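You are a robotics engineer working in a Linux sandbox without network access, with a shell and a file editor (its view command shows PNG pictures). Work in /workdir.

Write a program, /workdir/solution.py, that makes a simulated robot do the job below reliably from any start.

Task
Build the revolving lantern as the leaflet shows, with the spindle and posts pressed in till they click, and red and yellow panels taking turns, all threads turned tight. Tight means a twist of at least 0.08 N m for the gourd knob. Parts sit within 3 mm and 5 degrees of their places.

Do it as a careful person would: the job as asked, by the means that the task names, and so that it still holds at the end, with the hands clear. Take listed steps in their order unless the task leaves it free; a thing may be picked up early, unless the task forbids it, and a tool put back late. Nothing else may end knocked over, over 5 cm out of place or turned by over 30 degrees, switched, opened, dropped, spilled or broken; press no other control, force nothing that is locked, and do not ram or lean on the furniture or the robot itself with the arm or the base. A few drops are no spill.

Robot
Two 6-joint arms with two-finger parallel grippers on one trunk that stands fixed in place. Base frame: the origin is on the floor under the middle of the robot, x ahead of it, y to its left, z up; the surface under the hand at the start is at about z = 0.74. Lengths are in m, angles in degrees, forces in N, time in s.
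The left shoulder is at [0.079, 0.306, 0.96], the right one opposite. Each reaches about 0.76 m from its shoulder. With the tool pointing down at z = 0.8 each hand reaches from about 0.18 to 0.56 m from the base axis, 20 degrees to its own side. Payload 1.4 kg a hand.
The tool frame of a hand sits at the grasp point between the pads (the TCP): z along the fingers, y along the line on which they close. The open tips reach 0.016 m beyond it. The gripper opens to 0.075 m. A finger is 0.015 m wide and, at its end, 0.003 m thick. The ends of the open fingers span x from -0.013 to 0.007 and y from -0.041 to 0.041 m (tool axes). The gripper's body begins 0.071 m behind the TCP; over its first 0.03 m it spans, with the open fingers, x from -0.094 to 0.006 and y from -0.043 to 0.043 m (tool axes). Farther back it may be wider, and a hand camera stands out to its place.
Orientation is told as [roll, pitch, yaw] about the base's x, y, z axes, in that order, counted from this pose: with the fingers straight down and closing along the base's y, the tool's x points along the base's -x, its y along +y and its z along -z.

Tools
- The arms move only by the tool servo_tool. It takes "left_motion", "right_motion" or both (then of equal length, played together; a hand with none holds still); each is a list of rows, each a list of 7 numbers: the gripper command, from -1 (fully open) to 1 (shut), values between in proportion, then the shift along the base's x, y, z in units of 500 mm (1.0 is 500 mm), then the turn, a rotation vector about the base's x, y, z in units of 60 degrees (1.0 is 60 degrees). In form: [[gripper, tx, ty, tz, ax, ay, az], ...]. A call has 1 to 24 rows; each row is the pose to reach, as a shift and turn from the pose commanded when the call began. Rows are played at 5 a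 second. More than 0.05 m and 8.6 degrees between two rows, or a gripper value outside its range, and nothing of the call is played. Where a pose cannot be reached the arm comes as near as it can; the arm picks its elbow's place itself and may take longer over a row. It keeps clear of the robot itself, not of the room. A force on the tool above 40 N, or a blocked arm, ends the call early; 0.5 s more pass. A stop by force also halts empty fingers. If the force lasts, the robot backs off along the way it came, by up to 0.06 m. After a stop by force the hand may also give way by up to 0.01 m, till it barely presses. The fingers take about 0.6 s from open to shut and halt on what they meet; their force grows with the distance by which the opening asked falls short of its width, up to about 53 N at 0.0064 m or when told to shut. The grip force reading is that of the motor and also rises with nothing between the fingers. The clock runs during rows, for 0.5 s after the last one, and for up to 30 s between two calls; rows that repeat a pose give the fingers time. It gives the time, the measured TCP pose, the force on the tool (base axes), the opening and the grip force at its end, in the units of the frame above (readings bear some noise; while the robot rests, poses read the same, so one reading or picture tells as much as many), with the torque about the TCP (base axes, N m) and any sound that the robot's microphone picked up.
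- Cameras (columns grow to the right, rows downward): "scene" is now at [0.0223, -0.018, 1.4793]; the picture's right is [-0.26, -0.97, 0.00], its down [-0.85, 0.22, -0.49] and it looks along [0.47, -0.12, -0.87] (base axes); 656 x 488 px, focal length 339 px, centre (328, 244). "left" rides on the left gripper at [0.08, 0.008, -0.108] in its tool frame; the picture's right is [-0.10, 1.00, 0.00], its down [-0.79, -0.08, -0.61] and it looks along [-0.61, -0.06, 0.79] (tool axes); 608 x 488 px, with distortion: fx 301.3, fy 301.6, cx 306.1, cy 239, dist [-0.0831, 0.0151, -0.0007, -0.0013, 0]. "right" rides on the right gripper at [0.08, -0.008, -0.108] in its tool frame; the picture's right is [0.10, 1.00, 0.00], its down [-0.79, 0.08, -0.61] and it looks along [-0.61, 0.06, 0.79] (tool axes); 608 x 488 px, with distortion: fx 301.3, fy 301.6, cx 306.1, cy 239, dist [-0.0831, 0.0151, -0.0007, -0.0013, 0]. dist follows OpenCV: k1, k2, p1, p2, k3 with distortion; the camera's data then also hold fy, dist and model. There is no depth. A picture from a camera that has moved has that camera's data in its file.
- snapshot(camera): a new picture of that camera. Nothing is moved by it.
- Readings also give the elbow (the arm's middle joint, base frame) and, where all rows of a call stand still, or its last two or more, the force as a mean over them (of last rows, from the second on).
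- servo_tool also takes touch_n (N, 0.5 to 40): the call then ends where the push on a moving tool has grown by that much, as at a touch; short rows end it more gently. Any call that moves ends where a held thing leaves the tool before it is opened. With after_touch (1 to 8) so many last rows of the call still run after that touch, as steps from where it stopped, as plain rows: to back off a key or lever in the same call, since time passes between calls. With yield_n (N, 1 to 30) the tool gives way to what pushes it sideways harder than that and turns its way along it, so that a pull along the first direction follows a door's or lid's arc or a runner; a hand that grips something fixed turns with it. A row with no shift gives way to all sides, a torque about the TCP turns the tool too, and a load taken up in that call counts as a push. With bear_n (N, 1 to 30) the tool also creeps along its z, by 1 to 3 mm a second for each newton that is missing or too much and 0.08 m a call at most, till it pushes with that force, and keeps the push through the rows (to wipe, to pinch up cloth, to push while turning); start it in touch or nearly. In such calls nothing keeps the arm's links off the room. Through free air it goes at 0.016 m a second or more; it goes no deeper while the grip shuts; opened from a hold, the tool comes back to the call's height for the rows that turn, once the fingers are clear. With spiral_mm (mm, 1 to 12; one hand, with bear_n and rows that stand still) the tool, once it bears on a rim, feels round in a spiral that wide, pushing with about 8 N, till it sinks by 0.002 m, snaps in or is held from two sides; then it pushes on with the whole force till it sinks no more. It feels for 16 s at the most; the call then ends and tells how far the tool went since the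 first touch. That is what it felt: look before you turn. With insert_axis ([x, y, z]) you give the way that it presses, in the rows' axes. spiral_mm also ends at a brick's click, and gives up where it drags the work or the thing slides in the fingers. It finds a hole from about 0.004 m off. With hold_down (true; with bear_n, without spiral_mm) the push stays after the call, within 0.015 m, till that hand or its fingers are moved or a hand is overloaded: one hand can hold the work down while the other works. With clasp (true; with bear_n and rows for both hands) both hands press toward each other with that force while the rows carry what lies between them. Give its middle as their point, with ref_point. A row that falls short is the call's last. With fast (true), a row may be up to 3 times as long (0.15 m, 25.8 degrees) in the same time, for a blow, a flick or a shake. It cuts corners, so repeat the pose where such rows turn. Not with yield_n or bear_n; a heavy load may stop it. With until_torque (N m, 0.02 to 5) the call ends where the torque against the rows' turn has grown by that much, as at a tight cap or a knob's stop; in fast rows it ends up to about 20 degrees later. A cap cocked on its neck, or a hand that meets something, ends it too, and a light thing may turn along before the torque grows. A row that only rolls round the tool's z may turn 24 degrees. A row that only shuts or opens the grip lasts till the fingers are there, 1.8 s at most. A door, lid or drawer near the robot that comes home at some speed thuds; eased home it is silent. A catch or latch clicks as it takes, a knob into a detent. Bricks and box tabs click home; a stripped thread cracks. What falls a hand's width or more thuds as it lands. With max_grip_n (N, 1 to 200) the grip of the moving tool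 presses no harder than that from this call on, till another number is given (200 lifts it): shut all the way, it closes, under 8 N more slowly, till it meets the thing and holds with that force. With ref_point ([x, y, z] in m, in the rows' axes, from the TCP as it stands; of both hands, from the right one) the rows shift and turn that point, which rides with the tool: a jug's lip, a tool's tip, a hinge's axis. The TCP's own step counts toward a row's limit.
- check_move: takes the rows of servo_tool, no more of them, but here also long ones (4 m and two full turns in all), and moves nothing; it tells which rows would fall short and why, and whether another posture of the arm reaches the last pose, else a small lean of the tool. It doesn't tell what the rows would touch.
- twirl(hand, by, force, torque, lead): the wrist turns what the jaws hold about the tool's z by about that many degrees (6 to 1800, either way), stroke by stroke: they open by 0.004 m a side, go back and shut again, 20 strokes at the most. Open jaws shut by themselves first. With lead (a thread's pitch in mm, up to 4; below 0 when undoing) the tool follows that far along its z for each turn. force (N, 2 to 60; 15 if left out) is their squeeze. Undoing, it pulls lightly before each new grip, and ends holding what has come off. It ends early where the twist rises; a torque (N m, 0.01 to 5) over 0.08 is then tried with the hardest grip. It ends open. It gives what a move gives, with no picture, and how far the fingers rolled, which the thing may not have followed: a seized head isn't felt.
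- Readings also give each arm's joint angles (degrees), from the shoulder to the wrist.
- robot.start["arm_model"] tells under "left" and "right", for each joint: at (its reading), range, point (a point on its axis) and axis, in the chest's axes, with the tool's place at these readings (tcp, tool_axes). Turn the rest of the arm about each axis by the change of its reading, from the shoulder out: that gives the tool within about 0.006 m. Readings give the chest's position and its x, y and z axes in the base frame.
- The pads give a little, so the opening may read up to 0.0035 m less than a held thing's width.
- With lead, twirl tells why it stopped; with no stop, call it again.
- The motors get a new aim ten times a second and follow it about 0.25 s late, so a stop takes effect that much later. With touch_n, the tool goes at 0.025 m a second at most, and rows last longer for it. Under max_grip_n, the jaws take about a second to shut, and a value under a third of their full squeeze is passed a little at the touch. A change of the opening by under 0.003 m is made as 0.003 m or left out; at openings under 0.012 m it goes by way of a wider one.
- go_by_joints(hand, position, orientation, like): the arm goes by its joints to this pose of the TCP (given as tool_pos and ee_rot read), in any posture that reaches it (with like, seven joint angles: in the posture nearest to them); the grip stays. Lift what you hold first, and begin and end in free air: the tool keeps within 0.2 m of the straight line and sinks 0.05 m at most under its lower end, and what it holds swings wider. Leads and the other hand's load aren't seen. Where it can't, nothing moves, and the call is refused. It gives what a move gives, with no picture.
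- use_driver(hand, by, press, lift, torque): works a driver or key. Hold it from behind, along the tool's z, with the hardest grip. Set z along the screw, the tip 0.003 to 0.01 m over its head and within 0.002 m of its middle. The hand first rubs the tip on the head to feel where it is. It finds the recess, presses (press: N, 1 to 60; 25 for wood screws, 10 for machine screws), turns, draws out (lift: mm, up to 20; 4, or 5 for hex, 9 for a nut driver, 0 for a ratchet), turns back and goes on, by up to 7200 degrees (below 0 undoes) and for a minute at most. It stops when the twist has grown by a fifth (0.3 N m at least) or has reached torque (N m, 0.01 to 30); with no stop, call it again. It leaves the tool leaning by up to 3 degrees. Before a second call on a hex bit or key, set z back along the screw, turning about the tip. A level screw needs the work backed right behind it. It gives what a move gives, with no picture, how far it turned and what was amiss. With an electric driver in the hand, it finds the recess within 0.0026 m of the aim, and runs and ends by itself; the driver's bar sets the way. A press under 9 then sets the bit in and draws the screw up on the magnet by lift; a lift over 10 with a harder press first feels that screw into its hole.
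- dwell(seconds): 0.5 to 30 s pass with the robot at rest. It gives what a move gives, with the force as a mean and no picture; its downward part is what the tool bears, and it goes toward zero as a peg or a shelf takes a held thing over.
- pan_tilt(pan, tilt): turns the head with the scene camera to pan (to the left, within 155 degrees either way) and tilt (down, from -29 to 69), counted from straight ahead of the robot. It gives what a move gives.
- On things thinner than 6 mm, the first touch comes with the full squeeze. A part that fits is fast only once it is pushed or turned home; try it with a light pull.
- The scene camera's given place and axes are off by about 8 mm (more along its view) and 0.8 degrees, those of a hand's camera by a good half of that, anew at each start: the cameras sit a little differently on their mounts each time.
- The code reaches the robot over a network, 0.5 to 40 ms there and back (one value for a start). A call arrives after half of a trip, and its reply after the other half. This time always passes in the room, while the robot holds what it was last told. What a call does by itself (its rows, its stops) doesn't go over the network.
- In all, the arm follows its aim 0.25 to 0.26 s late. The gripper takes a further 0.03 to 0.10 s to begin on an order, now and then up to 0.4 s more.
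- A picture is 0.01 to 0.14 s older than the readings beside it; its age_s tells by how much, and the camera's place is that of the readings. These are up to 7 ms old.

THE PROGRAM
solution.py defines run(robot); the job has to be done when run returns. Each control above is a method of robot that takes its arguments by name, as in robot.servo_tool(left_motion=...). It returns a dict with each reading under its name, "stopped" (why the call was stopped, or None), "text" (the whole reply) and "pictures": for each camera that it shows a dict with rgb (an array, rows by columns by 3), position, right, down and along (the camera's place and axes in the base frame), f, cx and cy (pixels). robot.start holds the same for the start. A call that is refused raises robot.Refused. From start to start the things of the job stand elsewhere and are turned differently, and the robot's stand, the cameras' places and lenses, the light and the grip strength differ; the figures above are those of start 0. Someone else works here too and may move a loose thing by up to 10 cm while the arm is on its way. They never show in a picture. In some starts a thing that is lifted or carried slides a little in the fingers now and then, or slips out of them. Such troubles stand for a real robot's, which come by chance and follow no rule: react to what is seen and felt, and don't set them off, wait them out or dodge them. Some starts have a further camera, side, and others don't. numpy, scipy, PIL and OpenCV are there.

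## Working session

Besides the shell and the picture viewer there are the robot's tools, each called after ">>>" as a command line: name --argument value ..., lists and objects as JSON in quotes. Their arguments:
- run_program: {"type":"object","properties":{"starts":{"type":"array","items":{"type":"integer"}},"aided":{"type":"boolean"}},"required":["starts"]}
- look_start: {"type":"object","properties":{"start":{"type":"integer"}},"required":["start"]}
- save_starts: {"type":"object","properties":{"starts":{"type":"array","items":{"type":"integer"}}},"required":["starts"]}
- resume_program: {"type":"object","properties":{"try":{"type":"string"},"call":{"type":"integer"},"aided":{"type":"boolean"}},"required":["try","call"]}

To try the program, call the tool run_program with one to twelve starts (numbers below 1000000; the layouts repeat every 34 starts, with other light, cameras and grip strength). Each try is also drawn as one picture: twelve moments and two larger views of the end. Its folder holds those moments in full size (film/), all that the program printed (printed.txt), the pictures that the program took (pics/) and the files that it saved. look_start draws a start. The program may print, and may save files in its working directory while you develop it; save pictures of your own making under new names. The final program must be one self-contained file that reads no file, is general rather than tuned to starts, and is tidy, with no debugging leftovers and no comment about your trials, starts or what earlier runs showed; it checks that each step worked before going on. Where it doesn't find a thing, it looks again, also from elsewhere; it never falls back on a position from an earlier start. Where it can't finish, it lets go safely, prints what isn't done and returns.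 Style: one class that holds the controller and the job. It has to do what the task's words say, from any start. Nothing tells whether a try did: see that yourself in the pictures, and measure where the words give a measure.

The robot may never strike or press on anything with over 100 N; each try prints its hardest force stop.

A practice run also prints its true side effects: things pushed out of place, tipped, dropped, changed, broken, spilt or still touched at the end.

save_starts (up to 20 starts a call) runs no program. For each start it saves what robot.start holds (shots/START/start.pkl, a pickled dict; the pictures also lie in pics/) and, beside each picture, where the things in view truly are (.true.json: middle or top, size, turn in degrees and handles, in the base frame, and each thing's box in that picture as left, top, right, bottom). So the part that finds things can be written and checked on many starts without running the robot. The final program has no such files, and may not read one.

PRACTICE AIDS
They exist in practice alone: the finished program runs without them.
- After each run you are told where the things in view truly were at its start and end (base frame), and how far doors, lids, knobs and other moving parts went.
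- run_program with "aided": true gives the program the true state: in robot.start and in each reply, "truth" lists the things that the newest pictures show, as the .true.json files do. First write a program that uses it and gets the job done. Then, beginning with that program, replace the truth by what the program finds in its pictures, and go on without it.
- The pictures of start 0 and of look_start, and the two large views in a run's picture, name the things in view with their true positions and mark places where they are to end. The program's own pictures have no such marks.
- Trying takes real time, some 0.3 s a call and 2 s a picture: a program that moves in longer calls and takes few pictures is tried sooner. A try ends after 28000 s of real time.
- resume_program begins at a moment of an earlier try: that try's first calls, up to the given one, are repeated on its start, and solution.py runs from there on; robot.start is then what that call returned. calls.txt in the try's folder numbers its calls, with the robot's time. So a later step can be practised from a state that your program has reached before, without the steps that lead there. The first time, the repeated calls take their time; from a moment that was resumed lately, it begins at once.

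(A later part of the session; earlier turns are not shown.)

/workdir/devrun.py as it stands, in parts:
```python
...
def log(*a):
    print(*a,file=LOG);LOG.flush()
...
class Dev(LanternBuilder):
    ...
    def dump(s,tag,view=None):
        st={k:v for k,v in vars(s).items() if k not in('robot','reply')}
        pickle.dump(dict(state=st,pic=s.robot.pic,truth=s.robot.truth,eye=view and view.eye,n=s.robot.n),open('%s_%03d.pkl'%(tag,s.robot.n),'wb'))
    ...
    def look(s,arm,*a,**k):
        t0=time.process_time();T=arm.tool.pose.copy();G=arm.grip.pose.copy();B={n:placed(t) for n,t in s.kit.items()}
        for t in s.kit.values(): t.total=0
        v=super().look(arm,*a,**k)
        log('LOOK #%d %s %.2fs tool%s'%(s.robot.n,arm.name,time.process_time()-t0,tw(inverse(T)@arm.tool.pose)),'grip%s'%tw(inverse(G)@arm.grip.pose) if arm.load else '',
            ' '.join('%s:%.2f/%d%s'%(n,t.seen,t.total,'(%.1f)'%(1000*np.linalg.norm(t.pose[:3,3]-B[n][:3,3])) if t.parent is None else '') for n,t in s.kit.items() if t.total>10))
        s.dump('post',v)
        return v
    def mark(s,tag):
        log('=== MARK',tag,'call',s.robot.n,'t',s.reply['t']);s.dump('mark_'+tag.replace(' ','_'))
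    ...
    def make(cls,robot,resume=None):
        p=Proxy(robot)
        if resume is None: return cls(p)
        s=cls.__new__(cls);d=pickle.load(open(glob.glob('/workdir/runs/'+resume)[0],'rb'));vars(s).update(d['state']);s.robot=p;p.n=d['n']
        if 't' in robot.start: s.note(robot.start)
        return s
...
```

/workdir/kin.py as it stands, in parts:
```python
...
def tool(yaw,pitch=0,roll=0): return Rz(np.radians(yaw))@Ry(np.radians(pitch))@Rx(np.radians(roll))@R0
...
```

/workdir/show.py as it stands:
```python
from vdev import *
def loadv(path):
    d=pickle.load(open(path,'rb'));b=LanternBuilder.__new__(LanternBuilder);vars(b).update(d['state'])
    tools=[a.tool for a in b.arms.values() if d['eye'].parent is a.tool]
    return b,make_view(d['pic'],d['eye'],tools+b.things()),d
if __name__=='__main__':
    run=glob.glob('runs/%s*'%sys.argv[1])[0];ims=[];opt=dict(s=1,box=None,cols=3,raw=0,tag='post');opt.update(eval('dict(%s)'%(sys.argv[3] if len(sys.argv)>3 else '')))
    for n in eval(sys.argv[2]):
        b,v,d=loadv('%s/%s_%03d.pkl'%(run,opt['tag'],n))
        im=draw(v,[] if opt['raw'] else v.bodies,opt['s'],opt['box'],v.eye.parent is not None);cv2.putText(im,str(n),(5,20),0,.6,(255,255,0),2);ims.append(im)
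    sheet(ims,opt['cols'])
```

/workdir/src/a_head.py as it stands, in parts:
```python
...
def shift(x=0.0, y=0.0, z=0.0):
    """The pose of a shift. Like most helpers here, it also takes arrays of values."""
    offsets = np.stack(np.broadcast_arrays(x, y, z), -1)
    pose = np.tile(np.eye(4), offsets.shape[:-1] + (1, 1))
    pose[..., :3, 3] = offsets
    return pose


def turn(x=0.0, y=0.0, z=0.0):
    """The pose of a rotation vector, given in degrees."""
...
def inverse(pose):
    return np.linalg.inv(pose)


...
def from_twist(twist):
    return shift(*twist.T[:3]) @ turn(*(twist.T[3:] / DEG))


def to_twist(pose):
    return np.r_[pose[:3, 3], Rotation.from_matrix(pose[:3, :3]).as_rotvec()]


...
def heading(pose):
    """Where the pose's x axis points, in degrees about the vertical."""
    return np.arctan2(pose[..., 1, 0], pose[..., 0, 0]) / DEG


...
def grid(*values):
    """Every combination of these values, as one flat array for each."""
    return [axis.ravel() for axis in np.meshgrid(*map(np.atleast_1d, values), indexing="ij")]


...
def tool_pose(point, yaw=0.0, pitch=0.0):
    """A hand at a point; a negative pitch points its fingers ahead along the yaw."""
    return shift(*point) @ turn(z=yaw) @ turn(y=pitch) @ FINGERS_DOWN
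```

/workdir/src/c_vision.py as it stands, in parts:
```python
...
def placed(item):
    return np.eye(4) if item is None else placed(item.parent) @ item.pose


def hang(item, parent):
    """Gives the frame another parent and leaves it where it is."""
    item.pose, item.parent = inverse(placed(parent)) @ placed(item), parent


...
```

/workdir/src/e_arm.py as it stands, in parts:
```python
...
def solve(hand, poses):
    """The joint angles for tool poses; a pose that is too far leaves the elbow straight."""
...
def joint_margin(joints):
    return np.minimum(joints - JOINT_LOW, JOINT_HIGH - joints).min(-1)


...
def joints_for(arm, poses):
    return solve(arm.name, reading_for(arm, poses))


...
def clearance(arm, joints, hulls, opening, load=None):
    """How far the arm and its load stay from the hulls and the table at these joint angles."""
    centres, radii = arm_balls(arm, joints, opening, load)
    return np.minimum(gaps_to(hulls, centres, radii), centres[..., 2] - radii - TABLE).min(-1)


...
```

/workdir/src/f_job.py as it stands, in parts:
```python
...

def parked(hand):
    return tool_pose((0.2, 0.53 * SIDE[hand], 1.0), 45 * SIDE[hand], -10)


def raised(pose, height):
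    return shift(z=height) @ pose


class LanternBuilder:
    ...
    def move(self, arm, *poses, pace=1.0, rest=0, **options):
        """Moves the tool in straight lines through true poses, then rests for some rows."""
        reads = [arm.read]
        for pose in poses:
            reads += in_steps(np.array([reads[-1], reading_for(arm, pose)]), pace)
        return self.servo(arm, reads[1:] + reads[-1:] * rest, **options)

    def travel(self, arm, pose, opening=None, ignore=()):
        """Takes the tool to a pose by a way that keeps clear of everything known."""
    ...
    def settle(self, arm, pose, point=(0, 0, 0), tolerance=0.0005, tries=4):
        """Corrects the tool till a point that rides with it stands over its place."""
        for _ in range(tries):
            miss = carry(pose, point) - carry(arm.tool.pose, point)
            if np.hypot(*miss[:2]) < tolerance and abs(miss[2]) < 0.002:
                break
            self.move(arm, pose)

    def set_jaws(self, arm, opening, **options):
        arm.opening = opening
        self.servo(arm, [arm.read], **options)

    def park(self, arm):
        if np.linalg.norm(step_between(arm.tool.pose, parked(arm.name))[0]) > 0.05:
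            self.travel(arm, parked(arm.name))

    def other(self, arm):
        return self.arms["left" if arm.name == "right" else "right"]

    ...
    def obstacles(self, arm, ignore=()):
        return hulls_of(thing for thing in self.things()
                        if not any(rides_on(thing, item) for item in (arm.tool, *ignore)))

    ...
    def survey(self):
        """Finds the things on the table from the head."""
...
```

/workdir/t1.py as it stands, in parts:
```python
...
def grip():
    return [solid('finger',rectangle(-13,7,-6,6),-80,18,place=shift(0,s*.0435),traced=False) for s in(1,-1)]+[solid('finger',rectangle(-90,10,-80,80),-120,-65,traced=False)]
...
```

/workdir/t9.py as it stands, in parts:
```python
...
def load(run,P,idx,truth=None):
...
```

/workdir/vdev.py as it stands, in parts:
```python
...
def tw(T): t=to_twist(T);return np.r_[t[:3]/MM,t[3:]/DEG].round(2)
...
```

```bash
cd /workdir; python - <<'E'
s=open('src/f_job.py').read()
s=s.replace('''def parked(hand):''','''def grasps(height, yaws, pitches, opening, approach, lift):
    """Ways to take a part from above; the first pitch is the best one. Lengths are in mm."""
    yaw, pitch = grid(yaws, pitches)
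    return Record(poses=tool_pose((0, 0, height * MM), yaw, pitch), costs=abs(pitch - pitches[0]) / 10,
                  opening=opening * MM, approach=approach * MM, lift=lift * MM)


ALL_ROUND = np.arange(0, 360, 15)
GRASPS = {
    "base": grasps(36.5, ALL_ROUND, (0, -10, -20), 50, 35, 8),
    "spindle": grasps(75, ALL_ROUND, (-20, -10, -30, -38), 32, 78, 30),
    "ring": grasps(18.5, ALL_ROUND, (18, 22), 75, 45, 30),
    "rotor": grasps(70, ALL_ROUND, (0, -10, -20, -30, 10), 50, 40, 30),
    "post": grasps(128, CORNERS + 90, (-20, -10, -27, -34), 30, 55, 30),
    "panel": grasps(113, (0, 180), (-25, -18, -32, -40), 22, 42, 35),
    "crown": grasps(28, ALL_ROUND, (-10, 0, -20, -30), 56, 48, 30),
    "knob": grasps(20, ALL_ROUND, (0,), 50, 55, 30),
}


def strain(joints):
    """A cost that grows toward the joints' limits, and is infinite close to them."""
    margin = joint_margin(joints)
    return np.where(margin > 3, ((18 - margin).clip(0) / 10) ** 2 + (joints[..., 5] / 100) ** 2, np.inf)


def crowding(room):
    """A cost that grows as the room round the hand shrinks, and is infinite when none is left."""
    return np.where(room > 0.0015, ((0.016 - room).clip(0) / 0.008) ** 2, np.inf)


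def parked(hand):''')
s+='''
    # ------------------------------------------------------------ taking and placing

    def visit_costs(self, arm, poses, height, hulls, opening):
        """What it costs to come down on each of these tool poses from a height."""
        joints = [joints_for(arm, raised(poses, rise)) for rise in (0, height / 3, height)]
        costs = np.maximum(strain(joints[0]), strain(joints[2]))
        able = np.flatnonzero(np.isfinite(costs))
        if len(able):
            room = np.min([clearance(arm, row[able], hulls, opening) for row in joints], 0)
            costs[able] += crowding(room)
        return costs

    def plan(self, thing, goals, hover, ways=None, goal_costs=0.0, hands=SIDE):
        """Chooses hand, grasp and goal for taking a thing to one of these poses; None if none will do."""
        ways, best = ways or GRASPS[thing.kind], None
        for arm in (self.arms[hand] for hand in hands):
            hulls = self.obstacles(arm, [thing])
            picks = ways.costs + self.visit_costs(arm, placed(thing) @ ways.poses,
                                                  max(ways.approach, ways.lift), hulls, ways.opening)
            grasp, goal = grid(np.flatnonzero(np.isfinite(picks)), np.arange(len(goals)))
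            if not len(grasp):
                continue
            places = goals[goal] @ ways.poses[grasp]
            costs = picks[grasp] + np.broadcast_to(goal_costs, len(goals))[goal]
            bound = costs + np.maximum(*(strain(solve(arm.name, raised(places, rise))) for rise in (0, hover)))
            order = np.argsort(bound)[:min(np.isfinite(bound).sum(), 600)]
            for chunk in np.array_split(order, len(order) // 60 + 1):
                if not len(chunk) or (best and bound[chunk[0]] > best.cost - 0.5):
                    break
                total = costs[chunk] + self.visit_costs(arm, places[chunk], hover, hulls, ways.opening)
                if total.min() < (best.cost if best else np.inf):
                    k = chunk[total.argmin()]
                    best = Record(arm=arm, ways=ways, grasp=ways.poses[grasp[k]], goal=goal[k],
                                  cost=total.min())
        return best

    def take(self, thing, plan):
        """Takes hold of a thing and lifts it."""
        arm, ways = plan.arm, plan.ways
        self.park(self.other(arm))
        self.travel(arm, raised(placed(thing) @ plan.grasp, ways.approach), ways.opening)
        loose = [thing] if thing.parent is not None else []
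        self.look(arm, *loose)
        goal = placed(thing) @ plan.grasp
        self.settle(arm, raised(goal, ways.approach - 0.008), tolerance=0.0015, tries=2)
        self.move(arm, goal, pace=0.5)
        self.look(arm, *loose)
        self.settle(arm, placed(thing) @ plan.grasp, tolerance=0.001, tries=2)
        self.set_jaws(arm, 0.0)
        arm.grip.pose = np.eye(4)
        hang(thing, arm.grip)
        arm.load = thing
        offset = to_twist(thing.pose @ plan.grasp) * (1, 0, 1, 0, 1, 0)
        thing.pose = from_twist(offset) @ inverse(plan.grasp)
        self.move(arm, raised(arm.tool.pose, ways.lift), pace=0.4)

    def tool_for(self, arm, pose):
        """Where the tool stands when its load has this pose."""
        return pose @ inverse(arm.grip.pose @ arm.load.pose)

    def let_go(self, arm, parent, opening, rise):
        thing = arm.load
        hang(thing, parent)
        arm.load = None
        self.set_jaws(arm, opening)
        self.move(arm, raised(arm.tool.pose, rise), pace=0.7)
'''
open('src/f_job.py','w').write(s)
E
cat > solution.py <<'E'
exec(open('/workdir/devrun.py').read())
@guarded
def run(robot):
    b=Dev.make(robot);K=b.kit
    v=b.survey();b.dump('post',v);log({n:(K[n].pose[:3,3].round(3),round(K[n].seen,2)) for n in b.known});b.mark('survey')
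    base=K['base']
    goal=shift(.325,-.10,TABLE)@turn(z=heading(base.pose)+37)
    p=b.plan(base,goal[None],.01,hands=['right']);log(p.cost,p.arm.name,tw(p.grasp));a=p.arm
    b.take(base,p);b.look(a)
    b.move(a,b.tool_for(a,raised(goal,.008)),pace=.4,rest=1);b.look(a)
    b.move(a,b.tool_for(a,raised(goal,-.002)),pace=.2)
    b.let_go(a,None,.05,.04);base.pose=shift(*base.pose[:2,3],TABLE)@turn(z=heading(base.pose));b.look(a);b.mark('base')
    sp=K['spindle'];seats=shift(z=.019)@turn(z=ALL_ROUND)
    p=b.plan(sp,base.pose@seats,.03);log(p.cost,p.arm.name,tw(p.grasp));a=p.arm
    b.take(sp,p);b.mark('spindle taken');seat=seats[p.goal]
    b.travel(a,b.tool_for(a,raised(base.pose@seat,.035)));b.look(a)
    foot=(a.grip.pose@sp.pose)[:3,3]
    b.settle(a,b.tool_for(a,raised(base.pose@seat,.019)),foot);b.look(a)
    b.settle(a,b.tool_for(a,raised(base.pose@seat,.017)),foot);b.mark('spindle hover')
    for k in range(16):
        b.move(a,raised(a.tool.pose,-.003));log('rel',tw(inverse(base.pose@seat)@placed(sp)))
        if abs(a.force[2])>30 or 'click' in b.reply['text']: break
    log(b.reply['text']);b.look(a);log('rel',tw(inverse(base.pose@seat)@placed(sp)))
    b.let_go(a,base,.032,.08);b.look(a);b.mark('spindle')
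E
```

```text
(no output)
```

>>> run_program --starts '[5]' --aided true

```text
start 5: the program ran to its end; ended at 61 s after 61 calls; force stops 0; side effects: none; picture: runs/007_start5/film.png
truly, at the start (base frame, m): lantern base middle [0.36, -0.05, 0.756], turned -90.0 degrees; candle ring middle [0.35, -0.508, 0.756], turned 12.0 degrees; paper rotor middle [0.349, -0.254, 0.778], turned 176.0 degrees; red lantern panel middle [0.46, -0.222, 0.81], turned 0.0 degrees; yellow lantern panel middle [0.46, -0.306, 0.81], turned 0.0 degrees; red lantern panel middle [0.46, -0.26, 0.81], turned 0.0 degrees; yellow lantern panel middle [0.46, -0.348, 0.81], turned 0.0 degrees; red lantern panel middle [0.46, -0.386, 0.81], turned 0.0 degrees; yellow lantern panel middle [0.46, -0.428, 0.81], turned 0.0 degrees; lantern crown middle [0.275, 0.251, 0.762], turned -101.0 degrees; lantern spindle middle [0.465, 0.11, 0.806], turned -90.0 degrees; grooved post middle [0.465, 0.35, 0.824], turned -90.0 degrees; grooved post middle [0.465, 0.31, 0.824], turned -90.0 degrees; grooved post middle [0.465, 0.27, 0.824], turned -90.0 degrees; grooved post middle [0.465, 0.23, 0.824], turned -90.0 degrees; grooved post middle [0.465, 0.19, 0.824], turned -90.0 degrees
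truly, at the end (base frame, m): lantern base middle [0.317, -0.115, 0.756], turned -53.0 degrees; candle ring middle [0.35, -0.508, 0.756], turned 12.0 degrees; paper rotor middle [0.351, -0.266, 0.778], turned 174.0 degrees; red lantern panel middle [0.46, -0.222, 0.81], turned 0.0 degrees; yellow lantern panel middle [0.46, -0.306, 0.81], turned 0.0 degrees; red lantern panel middle [0.46, -0.26, 0.81], turned 0.0 degrees; yellow lantern panel middle [0.46, -0.348, 0.81], turned 0.0 degrees; red lantern panel middle [0.46, -0.386, 0.81], turned 0.0 degrees; yellow lantern panel middle [0.46, -0.428, 0.81], turned 0.0 degrees; lantern crown middle [0.275, 0.251, 0.762], turned -101.0 degrees; lantern spindle middle [0.368, -0.164, 0.778], turned -123.0 degrees; grooved post middle [0.465, 0.35, 0.824], turned -90.0 degrees; grooved post middle [0.465, 0.31, 0.824], turned -90.0 degrees; grooved post middle [0.465, 0.27, 0.824], turned -90.0 degrees; gourd knob middle [0.26, -0.44, 0.754], turned -54.0 degrees; leaflet middle [0.71, -0.1, 0.873], turned -92.0 degrees
```

```bash
cd /workdir; cut -c1-260 runs/007_start5/log.txt
```

```text
  #1 t2.1  l 7rows g75 d[-83.2  97.4  -1.5] r[ 3.  -9.7 44.8] -> [198.6 530.8 998.6] F[0.5, 0.9, -0.1] M[0.02, 0.04, 0.0] w75.2  
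  #2 t4.0  r 7rows g75 d[-35.7 -39.2   4. ] r[ -3.1  -9.9 -44.6] -> [ 200.4 -530.3  998.8] F[-0.1, -0.5, 0.1] M[-0.05, 0.03, 0.03] w75.2  
{'ring': (array([ 0.36, -0.49,  0.74]), np.float64(0.89)), 'trunk': (array([0., 0., 0.]), 0.0), 'leaflet': (array([ 0.624, -0.076,  0.74 ]), np.float64(0.35)), 'base': (array([ 0.366, -0.032,  0.74 ]), np.float64(0.9)), 'post rack': (array([0.468, 0.249, 0.74 
=== MARK survey call 3 t 4.0
0.07292501535489018 right [  0.     0.    36.5   23.49 178.46  -0.  ]
  #4 t11.0  r 19rows g50 d[ 165.9  498.7 -187.3] r[ 2.6  9.7 60. ] -> [365.9 -30.9 815.9] F[3.4, 2.3, 0.1] M[-0.02, 0.06, -0.03] w50.0  
LOOK #5 right 0.27s tool[-6.27 18.91 -1.59  0.52 -2.25 -0.05]  base:0.31/785(1.3) crown:0.71/96(0.5) rotor:0.00/33(0.0) post rack:0.78/95(1.1) panel rack:0.24/82(1.9) panel 1:0.08/52 post 2:0.87/61 post 3:0.89/111 post 4:0.78/65 post 5:0.61/23 post 6:0.70/23
  #6 t12.0  r 1rows g50 d[ -2.  -21.3 -13.7] r[-0.4  2.9 -0.3] -> [365.2 -53.3 801.2] F[1.0, 0.1, 0.7] M[-0.04, 0.02, -0.07] w50.0  
  #7 t12.7  r 1rows g50 d[-1.3  1.1  1. ] r[ 0.3  0.  -0.1] -> [364.6 -52.8 801.3] F[0.2, 0.0, 0.1] M[-0.02, 0.0, 0.02] w50.0  
  #8 t13.6  r 2rows g50 d[ -1.    0.4 -26. ] r[ 0.3  0.  -0.2] -> [363.5 -50.9 777.3] F[3.0, 0.7, 1.7] M[-0.03, -0.01, 0.04] w50.0  
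LOOK #9 right 0.25s tool[-3.56  0.22  4.57 -0.29 -0.32  0.14]  base:0.72/866(1.0) rotor:0.00/18(0.0) post rack:0.84/70(0.8) panel rack:0.24/88(0.7) post 1:0.92/48 panel 1:0.00/27 post 2:0.88/104 post 3:0.76/66 post 4:0.87/23
  #10 t14.6  r 1rows g50 d[-2.4 -2.   2.6] r[-0.6  0.2  0.7] -> [361.1 -53.4 777.5] F[0.8, 0.2, -0.5] M[-0.01, 0.0, 0.0] w50.0  
  #11 t15.3  r 1rows g50 d[0.  0.5 2.4] r[-0.1 -0.3  0.4] -> [360.1 -53.6 777.6] F[1.4, 0.7, 0.3] M[0.04, 0.02, 0.02] w50.0  
  #12 t16.2  r 1rows g0 d[0. 0. 0.] r[0. 0. 0.] -> [359.1 -53.7 777.8] F[1.1, 1.0, -0.9] M[0.13, 0.1, 0.05] w23.2  
  #13 t17.0  r 1rows g0 d[0.  0.  7.9] r[0. 0. 0.] -> [358.5 -54.4 778.5] F[1.6, 1.2, -3.0] M[0.14, 0.05, -0.01] w23.2  
LOOK #14 right 0.25s tool[-0.73  1.15 -0.02 -0.08 -0.04 -0.08] grip[ 0.31  0.07 -0.15 -0.06  0.21 -0.08] base:0.73/864 rotor:0.43/28(0.7) post rack:0.87/75(0.9) panel rack:0.63/82(2.0) panel 1:0.69/13 post 2:0.91/99 post 3:0.94/62 post 4:0.71/34
  #15 t20.4  r 13rows g0 d[-42.6 -68.1   6.5] r[ 1.8  0.  36.7] -> [ 313.2 -121.9  784. ] F[1.0, 0.7, -5.1] M[-0.06, 0.05, 0.01] w23.2  
LOOK #16 right 0.22s tool[-0.28  0.46 -0.29  0.12  0.04 -0.12] grip[-0.4   0.06 -0.12  0.2  -0.06  1.08] base:0.69/817 crown:0.88/279(1.0) rotor:0.09/78(1.2) panel rack:0.51/61(1.4) panel 1:0.89/46
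  #17 t21.5  r 2rows g0 d[ 2.6 -1.4 -9.2] r[ 0.4 -0.4  0.8] -> [ 316.7 -121.6  777.1] F[0.3, 1.1, -4.3] M[-0.08, 0.05, 0.01] w23.2  
  #18 t22.4  r 1rows g50 d[0. 0. 0.] r[0. 0. 0.] -> [ 316.2 -122.4  779.2] F[0.4, 2.0, -1.4] M[0.03, -0.05, 0.0] w50.0  
  #19 t23.3  r 2rows g50 d[ 0.3  0.1 39.4] r[0. 0. 0.] -> [ 318.2 -121.2  820.5] F[1.8, 1.5, -1.2] M[0.0, -0.01, -0.03] w50.0  
LOOK #20 right 0.20s tool[ 0.19  0.51  0.33  0.08  0.08 -0.01]  base:0.78/658(0.9) crown:0.88/248(1.1) rotor:0.12/81(1.6) panel rack:0.71/130(2.3) panel 1:0.42/86
=== MARK base call 20 t 23.3
1.9350387869899264 left [  0.     0.    75.    85.59 148.25  -7.49]
  #21 t27.1  r 15rows g50 d[-125.2 -410.4  177.6] r[  0.3 -10.5 -98.4] -> [ 190.7 -534.1  999.7] F[-0.6, 0.2, -0.3] M[-0.04, -0.01, 0.0] w50.0  
  #22 t31.5  l 19rows g32 d[ 270.5 -402.5 -101.5] r[  -0.3   -0.2 -104.2] -> [471.2 125.  900.1] F[0.3, -1.7, -0.2] M[0.02, -0.01, -0.02] w31.6  
LOOK #23 left 0.23s tool[12.02 11.94  4.69  1.39  2.39  0.36]  base:0.89/595(7.5) rotor:0.34/86(5.1) post rack:0.44/159(11.7) ring:0.86/22(1.2) knob:0.97/38(0.5) spindle:0.12/66 post 1:0.08/126 post 2:0.12/123
  #24 t32.4  l 1rows g32 d[-3.1 -0.7 -4.2] r[-0.8 -0.   0.3] -> [466.7 125.6 891.7] F[2.2, -1.5, -0.2] M[0.05, 0.0, -0.01] w31.6  
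  #25 t33.1  l 1rows g32 d[ 1.4 -1.3  4.2] r[-0.8 -0.9  0.1] -> [468.1 124.5 896.9] F[2.3, -0.8, 1.0] M[0.01, 0.0, -0.04] w31.6  
  #26 t34.5  l 4rows g32 d[  1.6  -0.9 -71.1] r[ 0.1  0.1 -0.1] -> [471.  122.4 830.8] F[4.6, -1.3, 0.4] M[0.01, 0.0, -0.05] w31.6  
LOOK #27 left 0.22s tool[ 4.04  3.33 -0.46  0.23  0.25 -0.61]  base:0.78/504(1.7) rotor:0.85/73(4.3) post rack:0.08/12(1.9) ring:0.67/18(0.5) knob:0.96/28(0.6) spindle:0.20/122 post 1:0.21/261 post 2:0.18/255
  #28 t35.4  l 1rows g32 d[-1.2 -2.9 -4.5] r[ 0.6 -0.8 -0. ] -> [473.4 120.6 829.8] F[5.3, -1.3, 1.9] M[0.04, 0.06, 0.01] w31.6  
  #29 t36.1  l 1rows g32 d[-3.6 -1.1 -3.5] r[ 0.2  0.4 -0.1] -> [473.2 121.  829. ] F[2.2, -0.6, 4.2] M[0.05, 0.0, -0.06] w31.6  
  #30 t37.0  l 1rows g0 d[0. 0. 0.] r[0. 0. 0.] -> [465.9 118.2 830.2] F[-0.2, -0.4, 3.7] M[-0.03, 0.05, 0.01] w10.4  
  #31 t38.0  l 2rows g0 d[-0.7  0.4 30.1] r[-0. -0.  0.] -> [462.  120.3 844.4] F[-1.3, -0.3, -1.6] M[-0.04, -0.01, -0.02] w10.0  
=== MARK spindle taken call 31 t 38.0
  #32 t40.5  l 10rows g0 d[-157.4 -244.    36.8] r[-2.  -0.7  6.9] -> [ 307.6 -122.3  886.1] F[1.3, -1.4, 1.1] M[0.02, 0.03, 0.01] w10.0  
LOOK #33 left 0.19s tool[ 9.97  0.51  2.18 -0.62  0.54  0.09] grip[ 1.08 -0.21 -0.16 -0.02 -0.09  0.01] base:0.88/585(3.5) rotor:0.96/47(3.2) panel rack:0.53/34(1.9) ring:0.65/43(1.3) knob:0.95/43(0.7) spindle:0.18/122 panel 1:0.41/27 panel 2:0.07/28
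  #34 t41.4  l 1rows g0 d[  4.   -6.8 -16.8] r[-0.8  0.5  0.1] -> [ 311.2 -127.8  869.9] F[-1.3, 1.5, 0.9] M[0.05, 0.0, 0.04] w10.0  
  #35 t42.1  l 1rows g0 d[ 0.4 -1.3 -0.6] r[-0.5  0.5  0. ] -> [ 311.4 -131.1  870. ] F[3.6, -5.2, 0.0] M[0.02, -0.01, -0.01] w10.0  
  #36 t42.9  l 1rows g0 d[ 0.2  2.  -0.7] r[ 0.4  0.1 -0.1] -> [ 312.2 -128.7  869.8] F[-2.3, 2.2, 0.3] M[-0.03, 0.01, 0.01] w10.0  
  #37 t43.6  l 1rows g0 d[-0.6 -0.4 -0.5] r[-0.1 -0.3 -0.2] -> [ 312.3 -129.   869.1] F[0.1, -1.4, 0.4] M[0.04, -0.01, 0.01] w10.0  
LOOK #38 left 0.18s tool[-0.07  0.51  0.18 -0.09 -0.06 -0.04] grip[ 1.45 -0.3   0.02 -0.23 -0.91  0.05] base:0.91/598(0.1) rotor:0.96/48(0.4) panel rack:0.53/38(0.5) ring:0.70/30(0.5) knob:0.98/43(0.4) spindle:0.27/123 panel 1:0.38/29 panel 2:0.08/25
  #39 t44.5  l 1rows g0 d[ 0.  -1.3 -1.5] r[0.5 0.6 0.1] -> [ 313.1 -130.3  867.3] F[-4.3, 6.5, -1.5] M[-0.02, -0.03, 0.02] w10.0  
  #40 t45.2  l 1rows g0 d[-0.8  0.   0.3] r[0.  0.3 0.1] -> [ 311.2 -130.3  866.6] F[1.2, -2.4, 0.4] M[0.01, -0.01, -0.02] w10.0  
  #41 t45.9  l 1rows g0 d[1.1 0.  1. ] r[-0.   0.  -0.2] -> [ 312.  -130.2  867.8] F[-3.0, 3.7, -1.7] M[-0.02, -0.03, 0.03] w10.0  
=== MARK spindle hover call 41 t 45.9
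  #42 t46.9  l 1rows g0 d[ 0.1 -0.1 -2.9] r[0. 0. 0.] -> [ 311.9 -130.6  866.4] F[-4.9, 6.6, -0.6] M[-0.03, -0.01, -0.01] w10.0  
rel [-0.28 -0.3  15.86 -0.06 -0.08  0.19]
  #43 t47.6  l 1rows g0 d[ 0.1 -0.1 -2.9] r[0. 0. 0.] -> [ 312.2 -130.9  864. ] F[0.0, -0.8, 0.5] M[0.02, 0.0, 0.0] w10.0  
rel [ 0.06 -0.69 13.44 -0.14 -0.14  0.28]
  #44 t48.3  l 1rows g0 d[ 0.1 -0.1 -2.9] r[0. 0. 0.] -> [ 312.4 -131.1  861.9] F[0.9, 0.7, 0.6] M[0.0, -0.03, -0.04] w10.0  
rel [ 0.23 -0.86 11.33 -0.15 -0.14  0.28]
  #45 t49.0  l 1rows g0 d[ 0.1 -0.1 -2.9] r[0. 0. 0.] -> [ 311.6 -131.8  857.8] F[2.5, -3.6, 1.2] M[0.06, 0.0, -0.05] w10.0  
rel [-0.61 -1.34  7.23 -0.15 -0.14  0.18]
  #46 t49.7  l 1rows g0 d[ 0.1 -0.1 -2.9] r[ 0. -0.  0.] -> [ 313.2 -130.8  854.4] F[1.6, -2.9, 0.2] M[0.01, 0.02, 0.0] w10.0  
rel [ 1.04 -0.49  3.86 -0.15 -0.14  0.28]
  #47 t50.5  l 1rows g0 d[ 0.1 -0.1 -2.9] r[ 0. -0.  0.] -> [ 312.5 -131.7  852.6] F[0.5, 0.6, -0.4] M[-0.02, -0.02, 0.0] w10.0  
rel [ 0.35 -1.36  2.02 -0.24 -0.2   0.28]
  #48 t51.2  l 1rows g0 d[ 0.1 -0.1 -2.9] r[ 0. -0.  0.] -> [ 312.4 -132.2  850.2] F[0.2, 0.1, 1.2] M[0.0, -0.03, 0.02] w10.0  
rel [ 0.13 -1.66 -0.36 -0.15 -0.15  0.28]
  #49 t51.9  l 1rows g0 d[ 0.1 -0.1 -2.9] r[ 0. -0.  0.] -> [ 313.2 -131.8  849.8] F[1.8, -1.4, 4.3] M[0.07, 0.0, 0.03] w10.0  
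rel [ 0.94 -1.37 -0.75 -0.15 -0.14  0.28]
  #50 t52.8  l 1rows g0 d[ 0.1 -0.1 -2.9] r[ 0. -0.  0.] -> [ 312.7 -131.7  849.5] F[-3.4, 4.9, 2.7] M[-0.01, -0.05, -0.03] w10.0  
rel [ 0.41 -1.38 -1.07 -0.29 -0.11  0.27]
  #51 t53.5  l 1rows g0 d[ 0.1 -0.1 -2.9] r[ 0. -0.  0.] -> [ 312.7 -131.8  849.7] F[0.6, -1.5, 4.4] M[0.08, 0.0, -0.03] w10.0  
rel [ 0.48 -1.61 -0.89 -0.38 -0.16  0.26]
  #52 t54.2  l 1rows g0 d[ 0.1 -0.1 -2.9] r[ 0. -0.  0.] -> [ 312.7 -131.9  849.6] F[0.9, -2.4, 6.2] M[0.08, 0.01, 0.0] w10.0  
rel [ 0.47 -1.7  -1.   -0.38 -0.16  0.26]
  #53 t55.0  l 1rows g0 d[ 0.1 -0.1 -2.9] r[ 0. -0.  0.] -> [ 313.3 -133.3  849.3] F[2.3, -3.9, 5.2] M[0.1, -0.04, 0.0] w10.4  
rel [ 1.06 -3.71 -1.41 -0.77 -0.28  0.24]
  #54 t55.7  l 1rows g0 d[ 0.1 -0.1 -2.9] r[ 0. -0.  0.] -> [ 314.5 -135.3  848.9] F[0.1, -1.2, 7.1] M[0.08, 0.01, 0.0] w10.4  
rel [ 2.24 -6.51 -1.96 -1.25 -0.45  0.21]
  #55 t56.4  l 1rows g0 d[ 0.1 -0.1 -2.9] r[ 0. -0.  0.] -> [ 315.2 -136.4  848.9] F[2.2, -2.4, 6.9] M[0.07, 0.0, 0.01] w10.4  
rel [ 3.1  -8.16 -2.07 -1.59 -0.67  0.3 ]
  #56 t57.1  l 1rows g0 d[ 0.1 -0.1 -2.9] r[ 0. -0.  0.] -> [ 314.8 -138.1  849. ] F[3.2, -5.0, 8.3] M[0.08, 0.06, -0.01] w10.4  
rel [  2.69 -10.34  -2.08  -1.99  -0.79   0.18]
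  #57 t57.8  l 1rows g0 d[ 0.1 -0.1 -2.9] r[ 0. -0.  0.] -> [ 316.8 -139.8  848.4] F[-0.3, -0.1, 7.0] M[0.09, 0.02, -0.03] w10.4  
rel [  4.76 -13.06  -2.82  -2.55  -1.02   0.25]
t: 57.8
left_tool_pos: [0.3168, -0.1398, 0.8484]
left_ee_rot: [-2.1, -15.4, -51.6]
left_ft_force: [-0.3, -0.1, 7.0]
left_moment: [0.09, 0.02, -0.03]
left_gripper_width: 0.0104
left_gripper_force: 50.8
left_joint angles: [59.1, 54.8, 0.0, 53.7, 56.0, 89.9, 7.2]
left_elbow: [0.181, 0.098, 1.112]
right_tool_pos: [0.1913, -0.5345, 1.0007]
right_ee_rot: [1.3, -7.9, -45.3]
right_ft_force: [0.0, 0.3, -0.2]
right_moment: [0.01, -0.01, -0.04]
right_gripper_width: 0.05
right_gripper_force: 0.0
right_joint angles: [-60.4, 1.9, 0.0, 97.1, 73.6, 86.7, -14.9]
right_elbow: [0.0738, -0.3249, 1.224]
left joints allow a turn about the tool's z of: [130.0, -110.0]
chest position: [0.0001, -0.0, 0.9599]
chest axes: [[1.0, 0.0, 0.0001], [0.0, 1.0, 0.0], [-0.0001, 0.0, 1.0]]
head pan, tilt: [-10.2, 66.9]
LOOK #58 left 0.18s tool[-0.77  0.5  -1.66 -0.08 -0.08  0.01] grip[-0.17 -0.13 -0.67  0.09 -0.01 -0.01] base:0.88/646(0.3) rotor:0.92/49(0.2) panel rack:0.50/40(0.4) ring:0.71/34(0.4) knob:0.98/46(0.2) spindle:0.41/106 panel 1:0.48/27 panel 2:0.00/22
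rel [  5.64 -13.32  -0.35  -2.63  -1.04   0.17]
  #59 t59.4  l 1rows g32 d[0. 0. 0.] r[0. 0. 0.] -> [ 316.2 -138.6  849.9] F[-0.3, 1.7, 0.1] M[0.05, 0.01, -0.01] w32.4  
  #60 t60.5  l 3rows g32 d[-0.2  2.1 80.7] r[-0.1 -0.1  0. ] -> [ 312.9 -131.5  906. ] F[-2.3, 5.2, -1.5] M[-0.03, -0.02, 0.02] w32.4  
LOOK #61 left 0.14s tool[ 1.16 -0.3   0.32  0.06  0.01  0.06]  base:0.86/573(0.3) rotor:0.96/75(0.5) panel rack:0.62/48(2.4) knob:0.98/42(0.3) spindle:0.06/89 panel 1:0.40/35 panel 2:0.35/48 panel 3:0.62/40 panel 4:0.54/65
=== MARK spindle call 61 t 60.5
```

View /workdir/runs/007_start5/film.png

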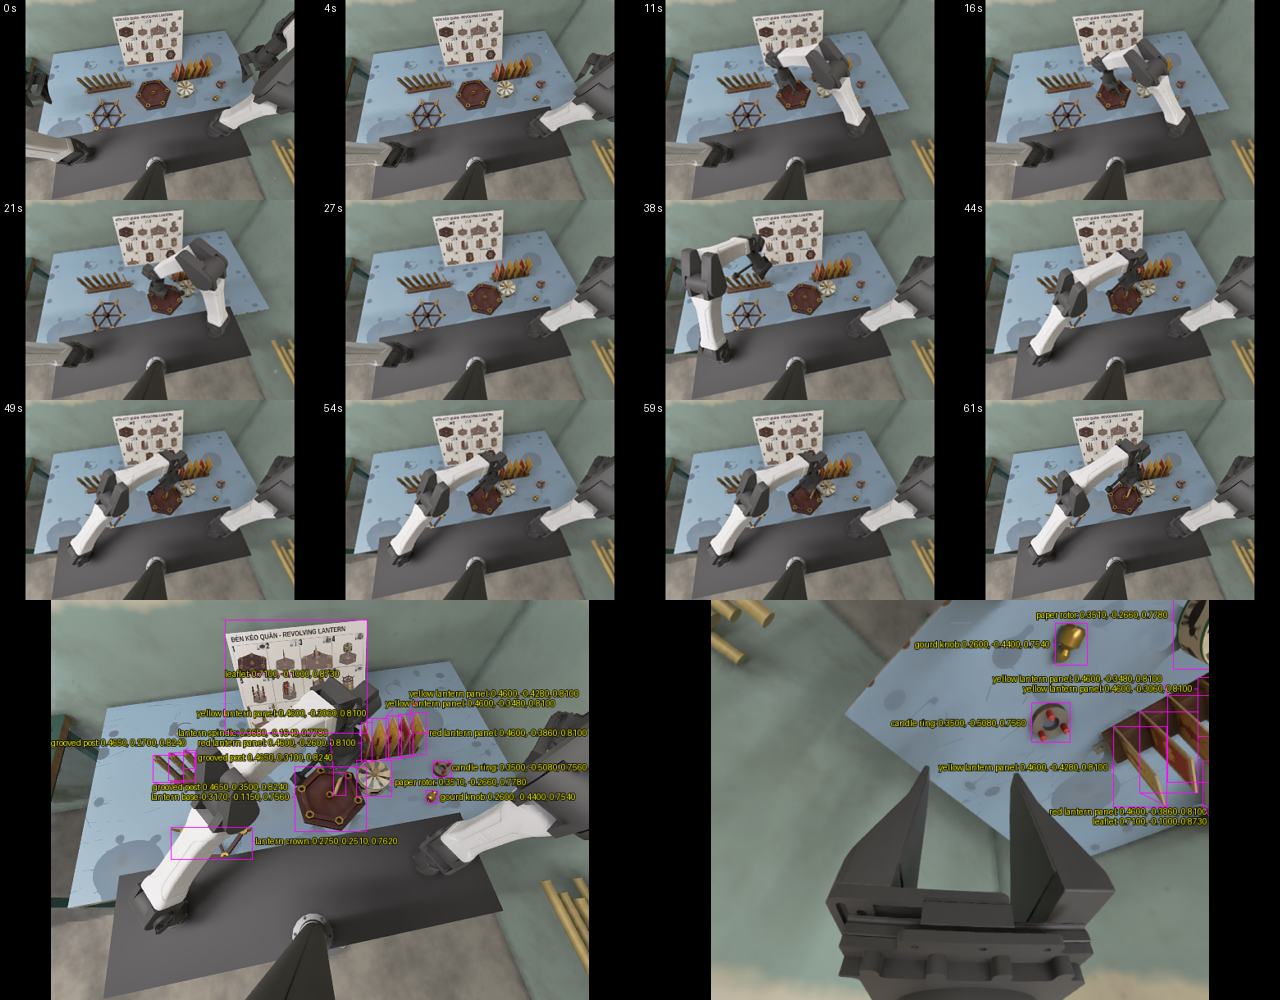

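```bash
cd /workdir; python show.py 007 "[5,23,27,33,38,58]" "s=1"
```

```text
(no output)
```

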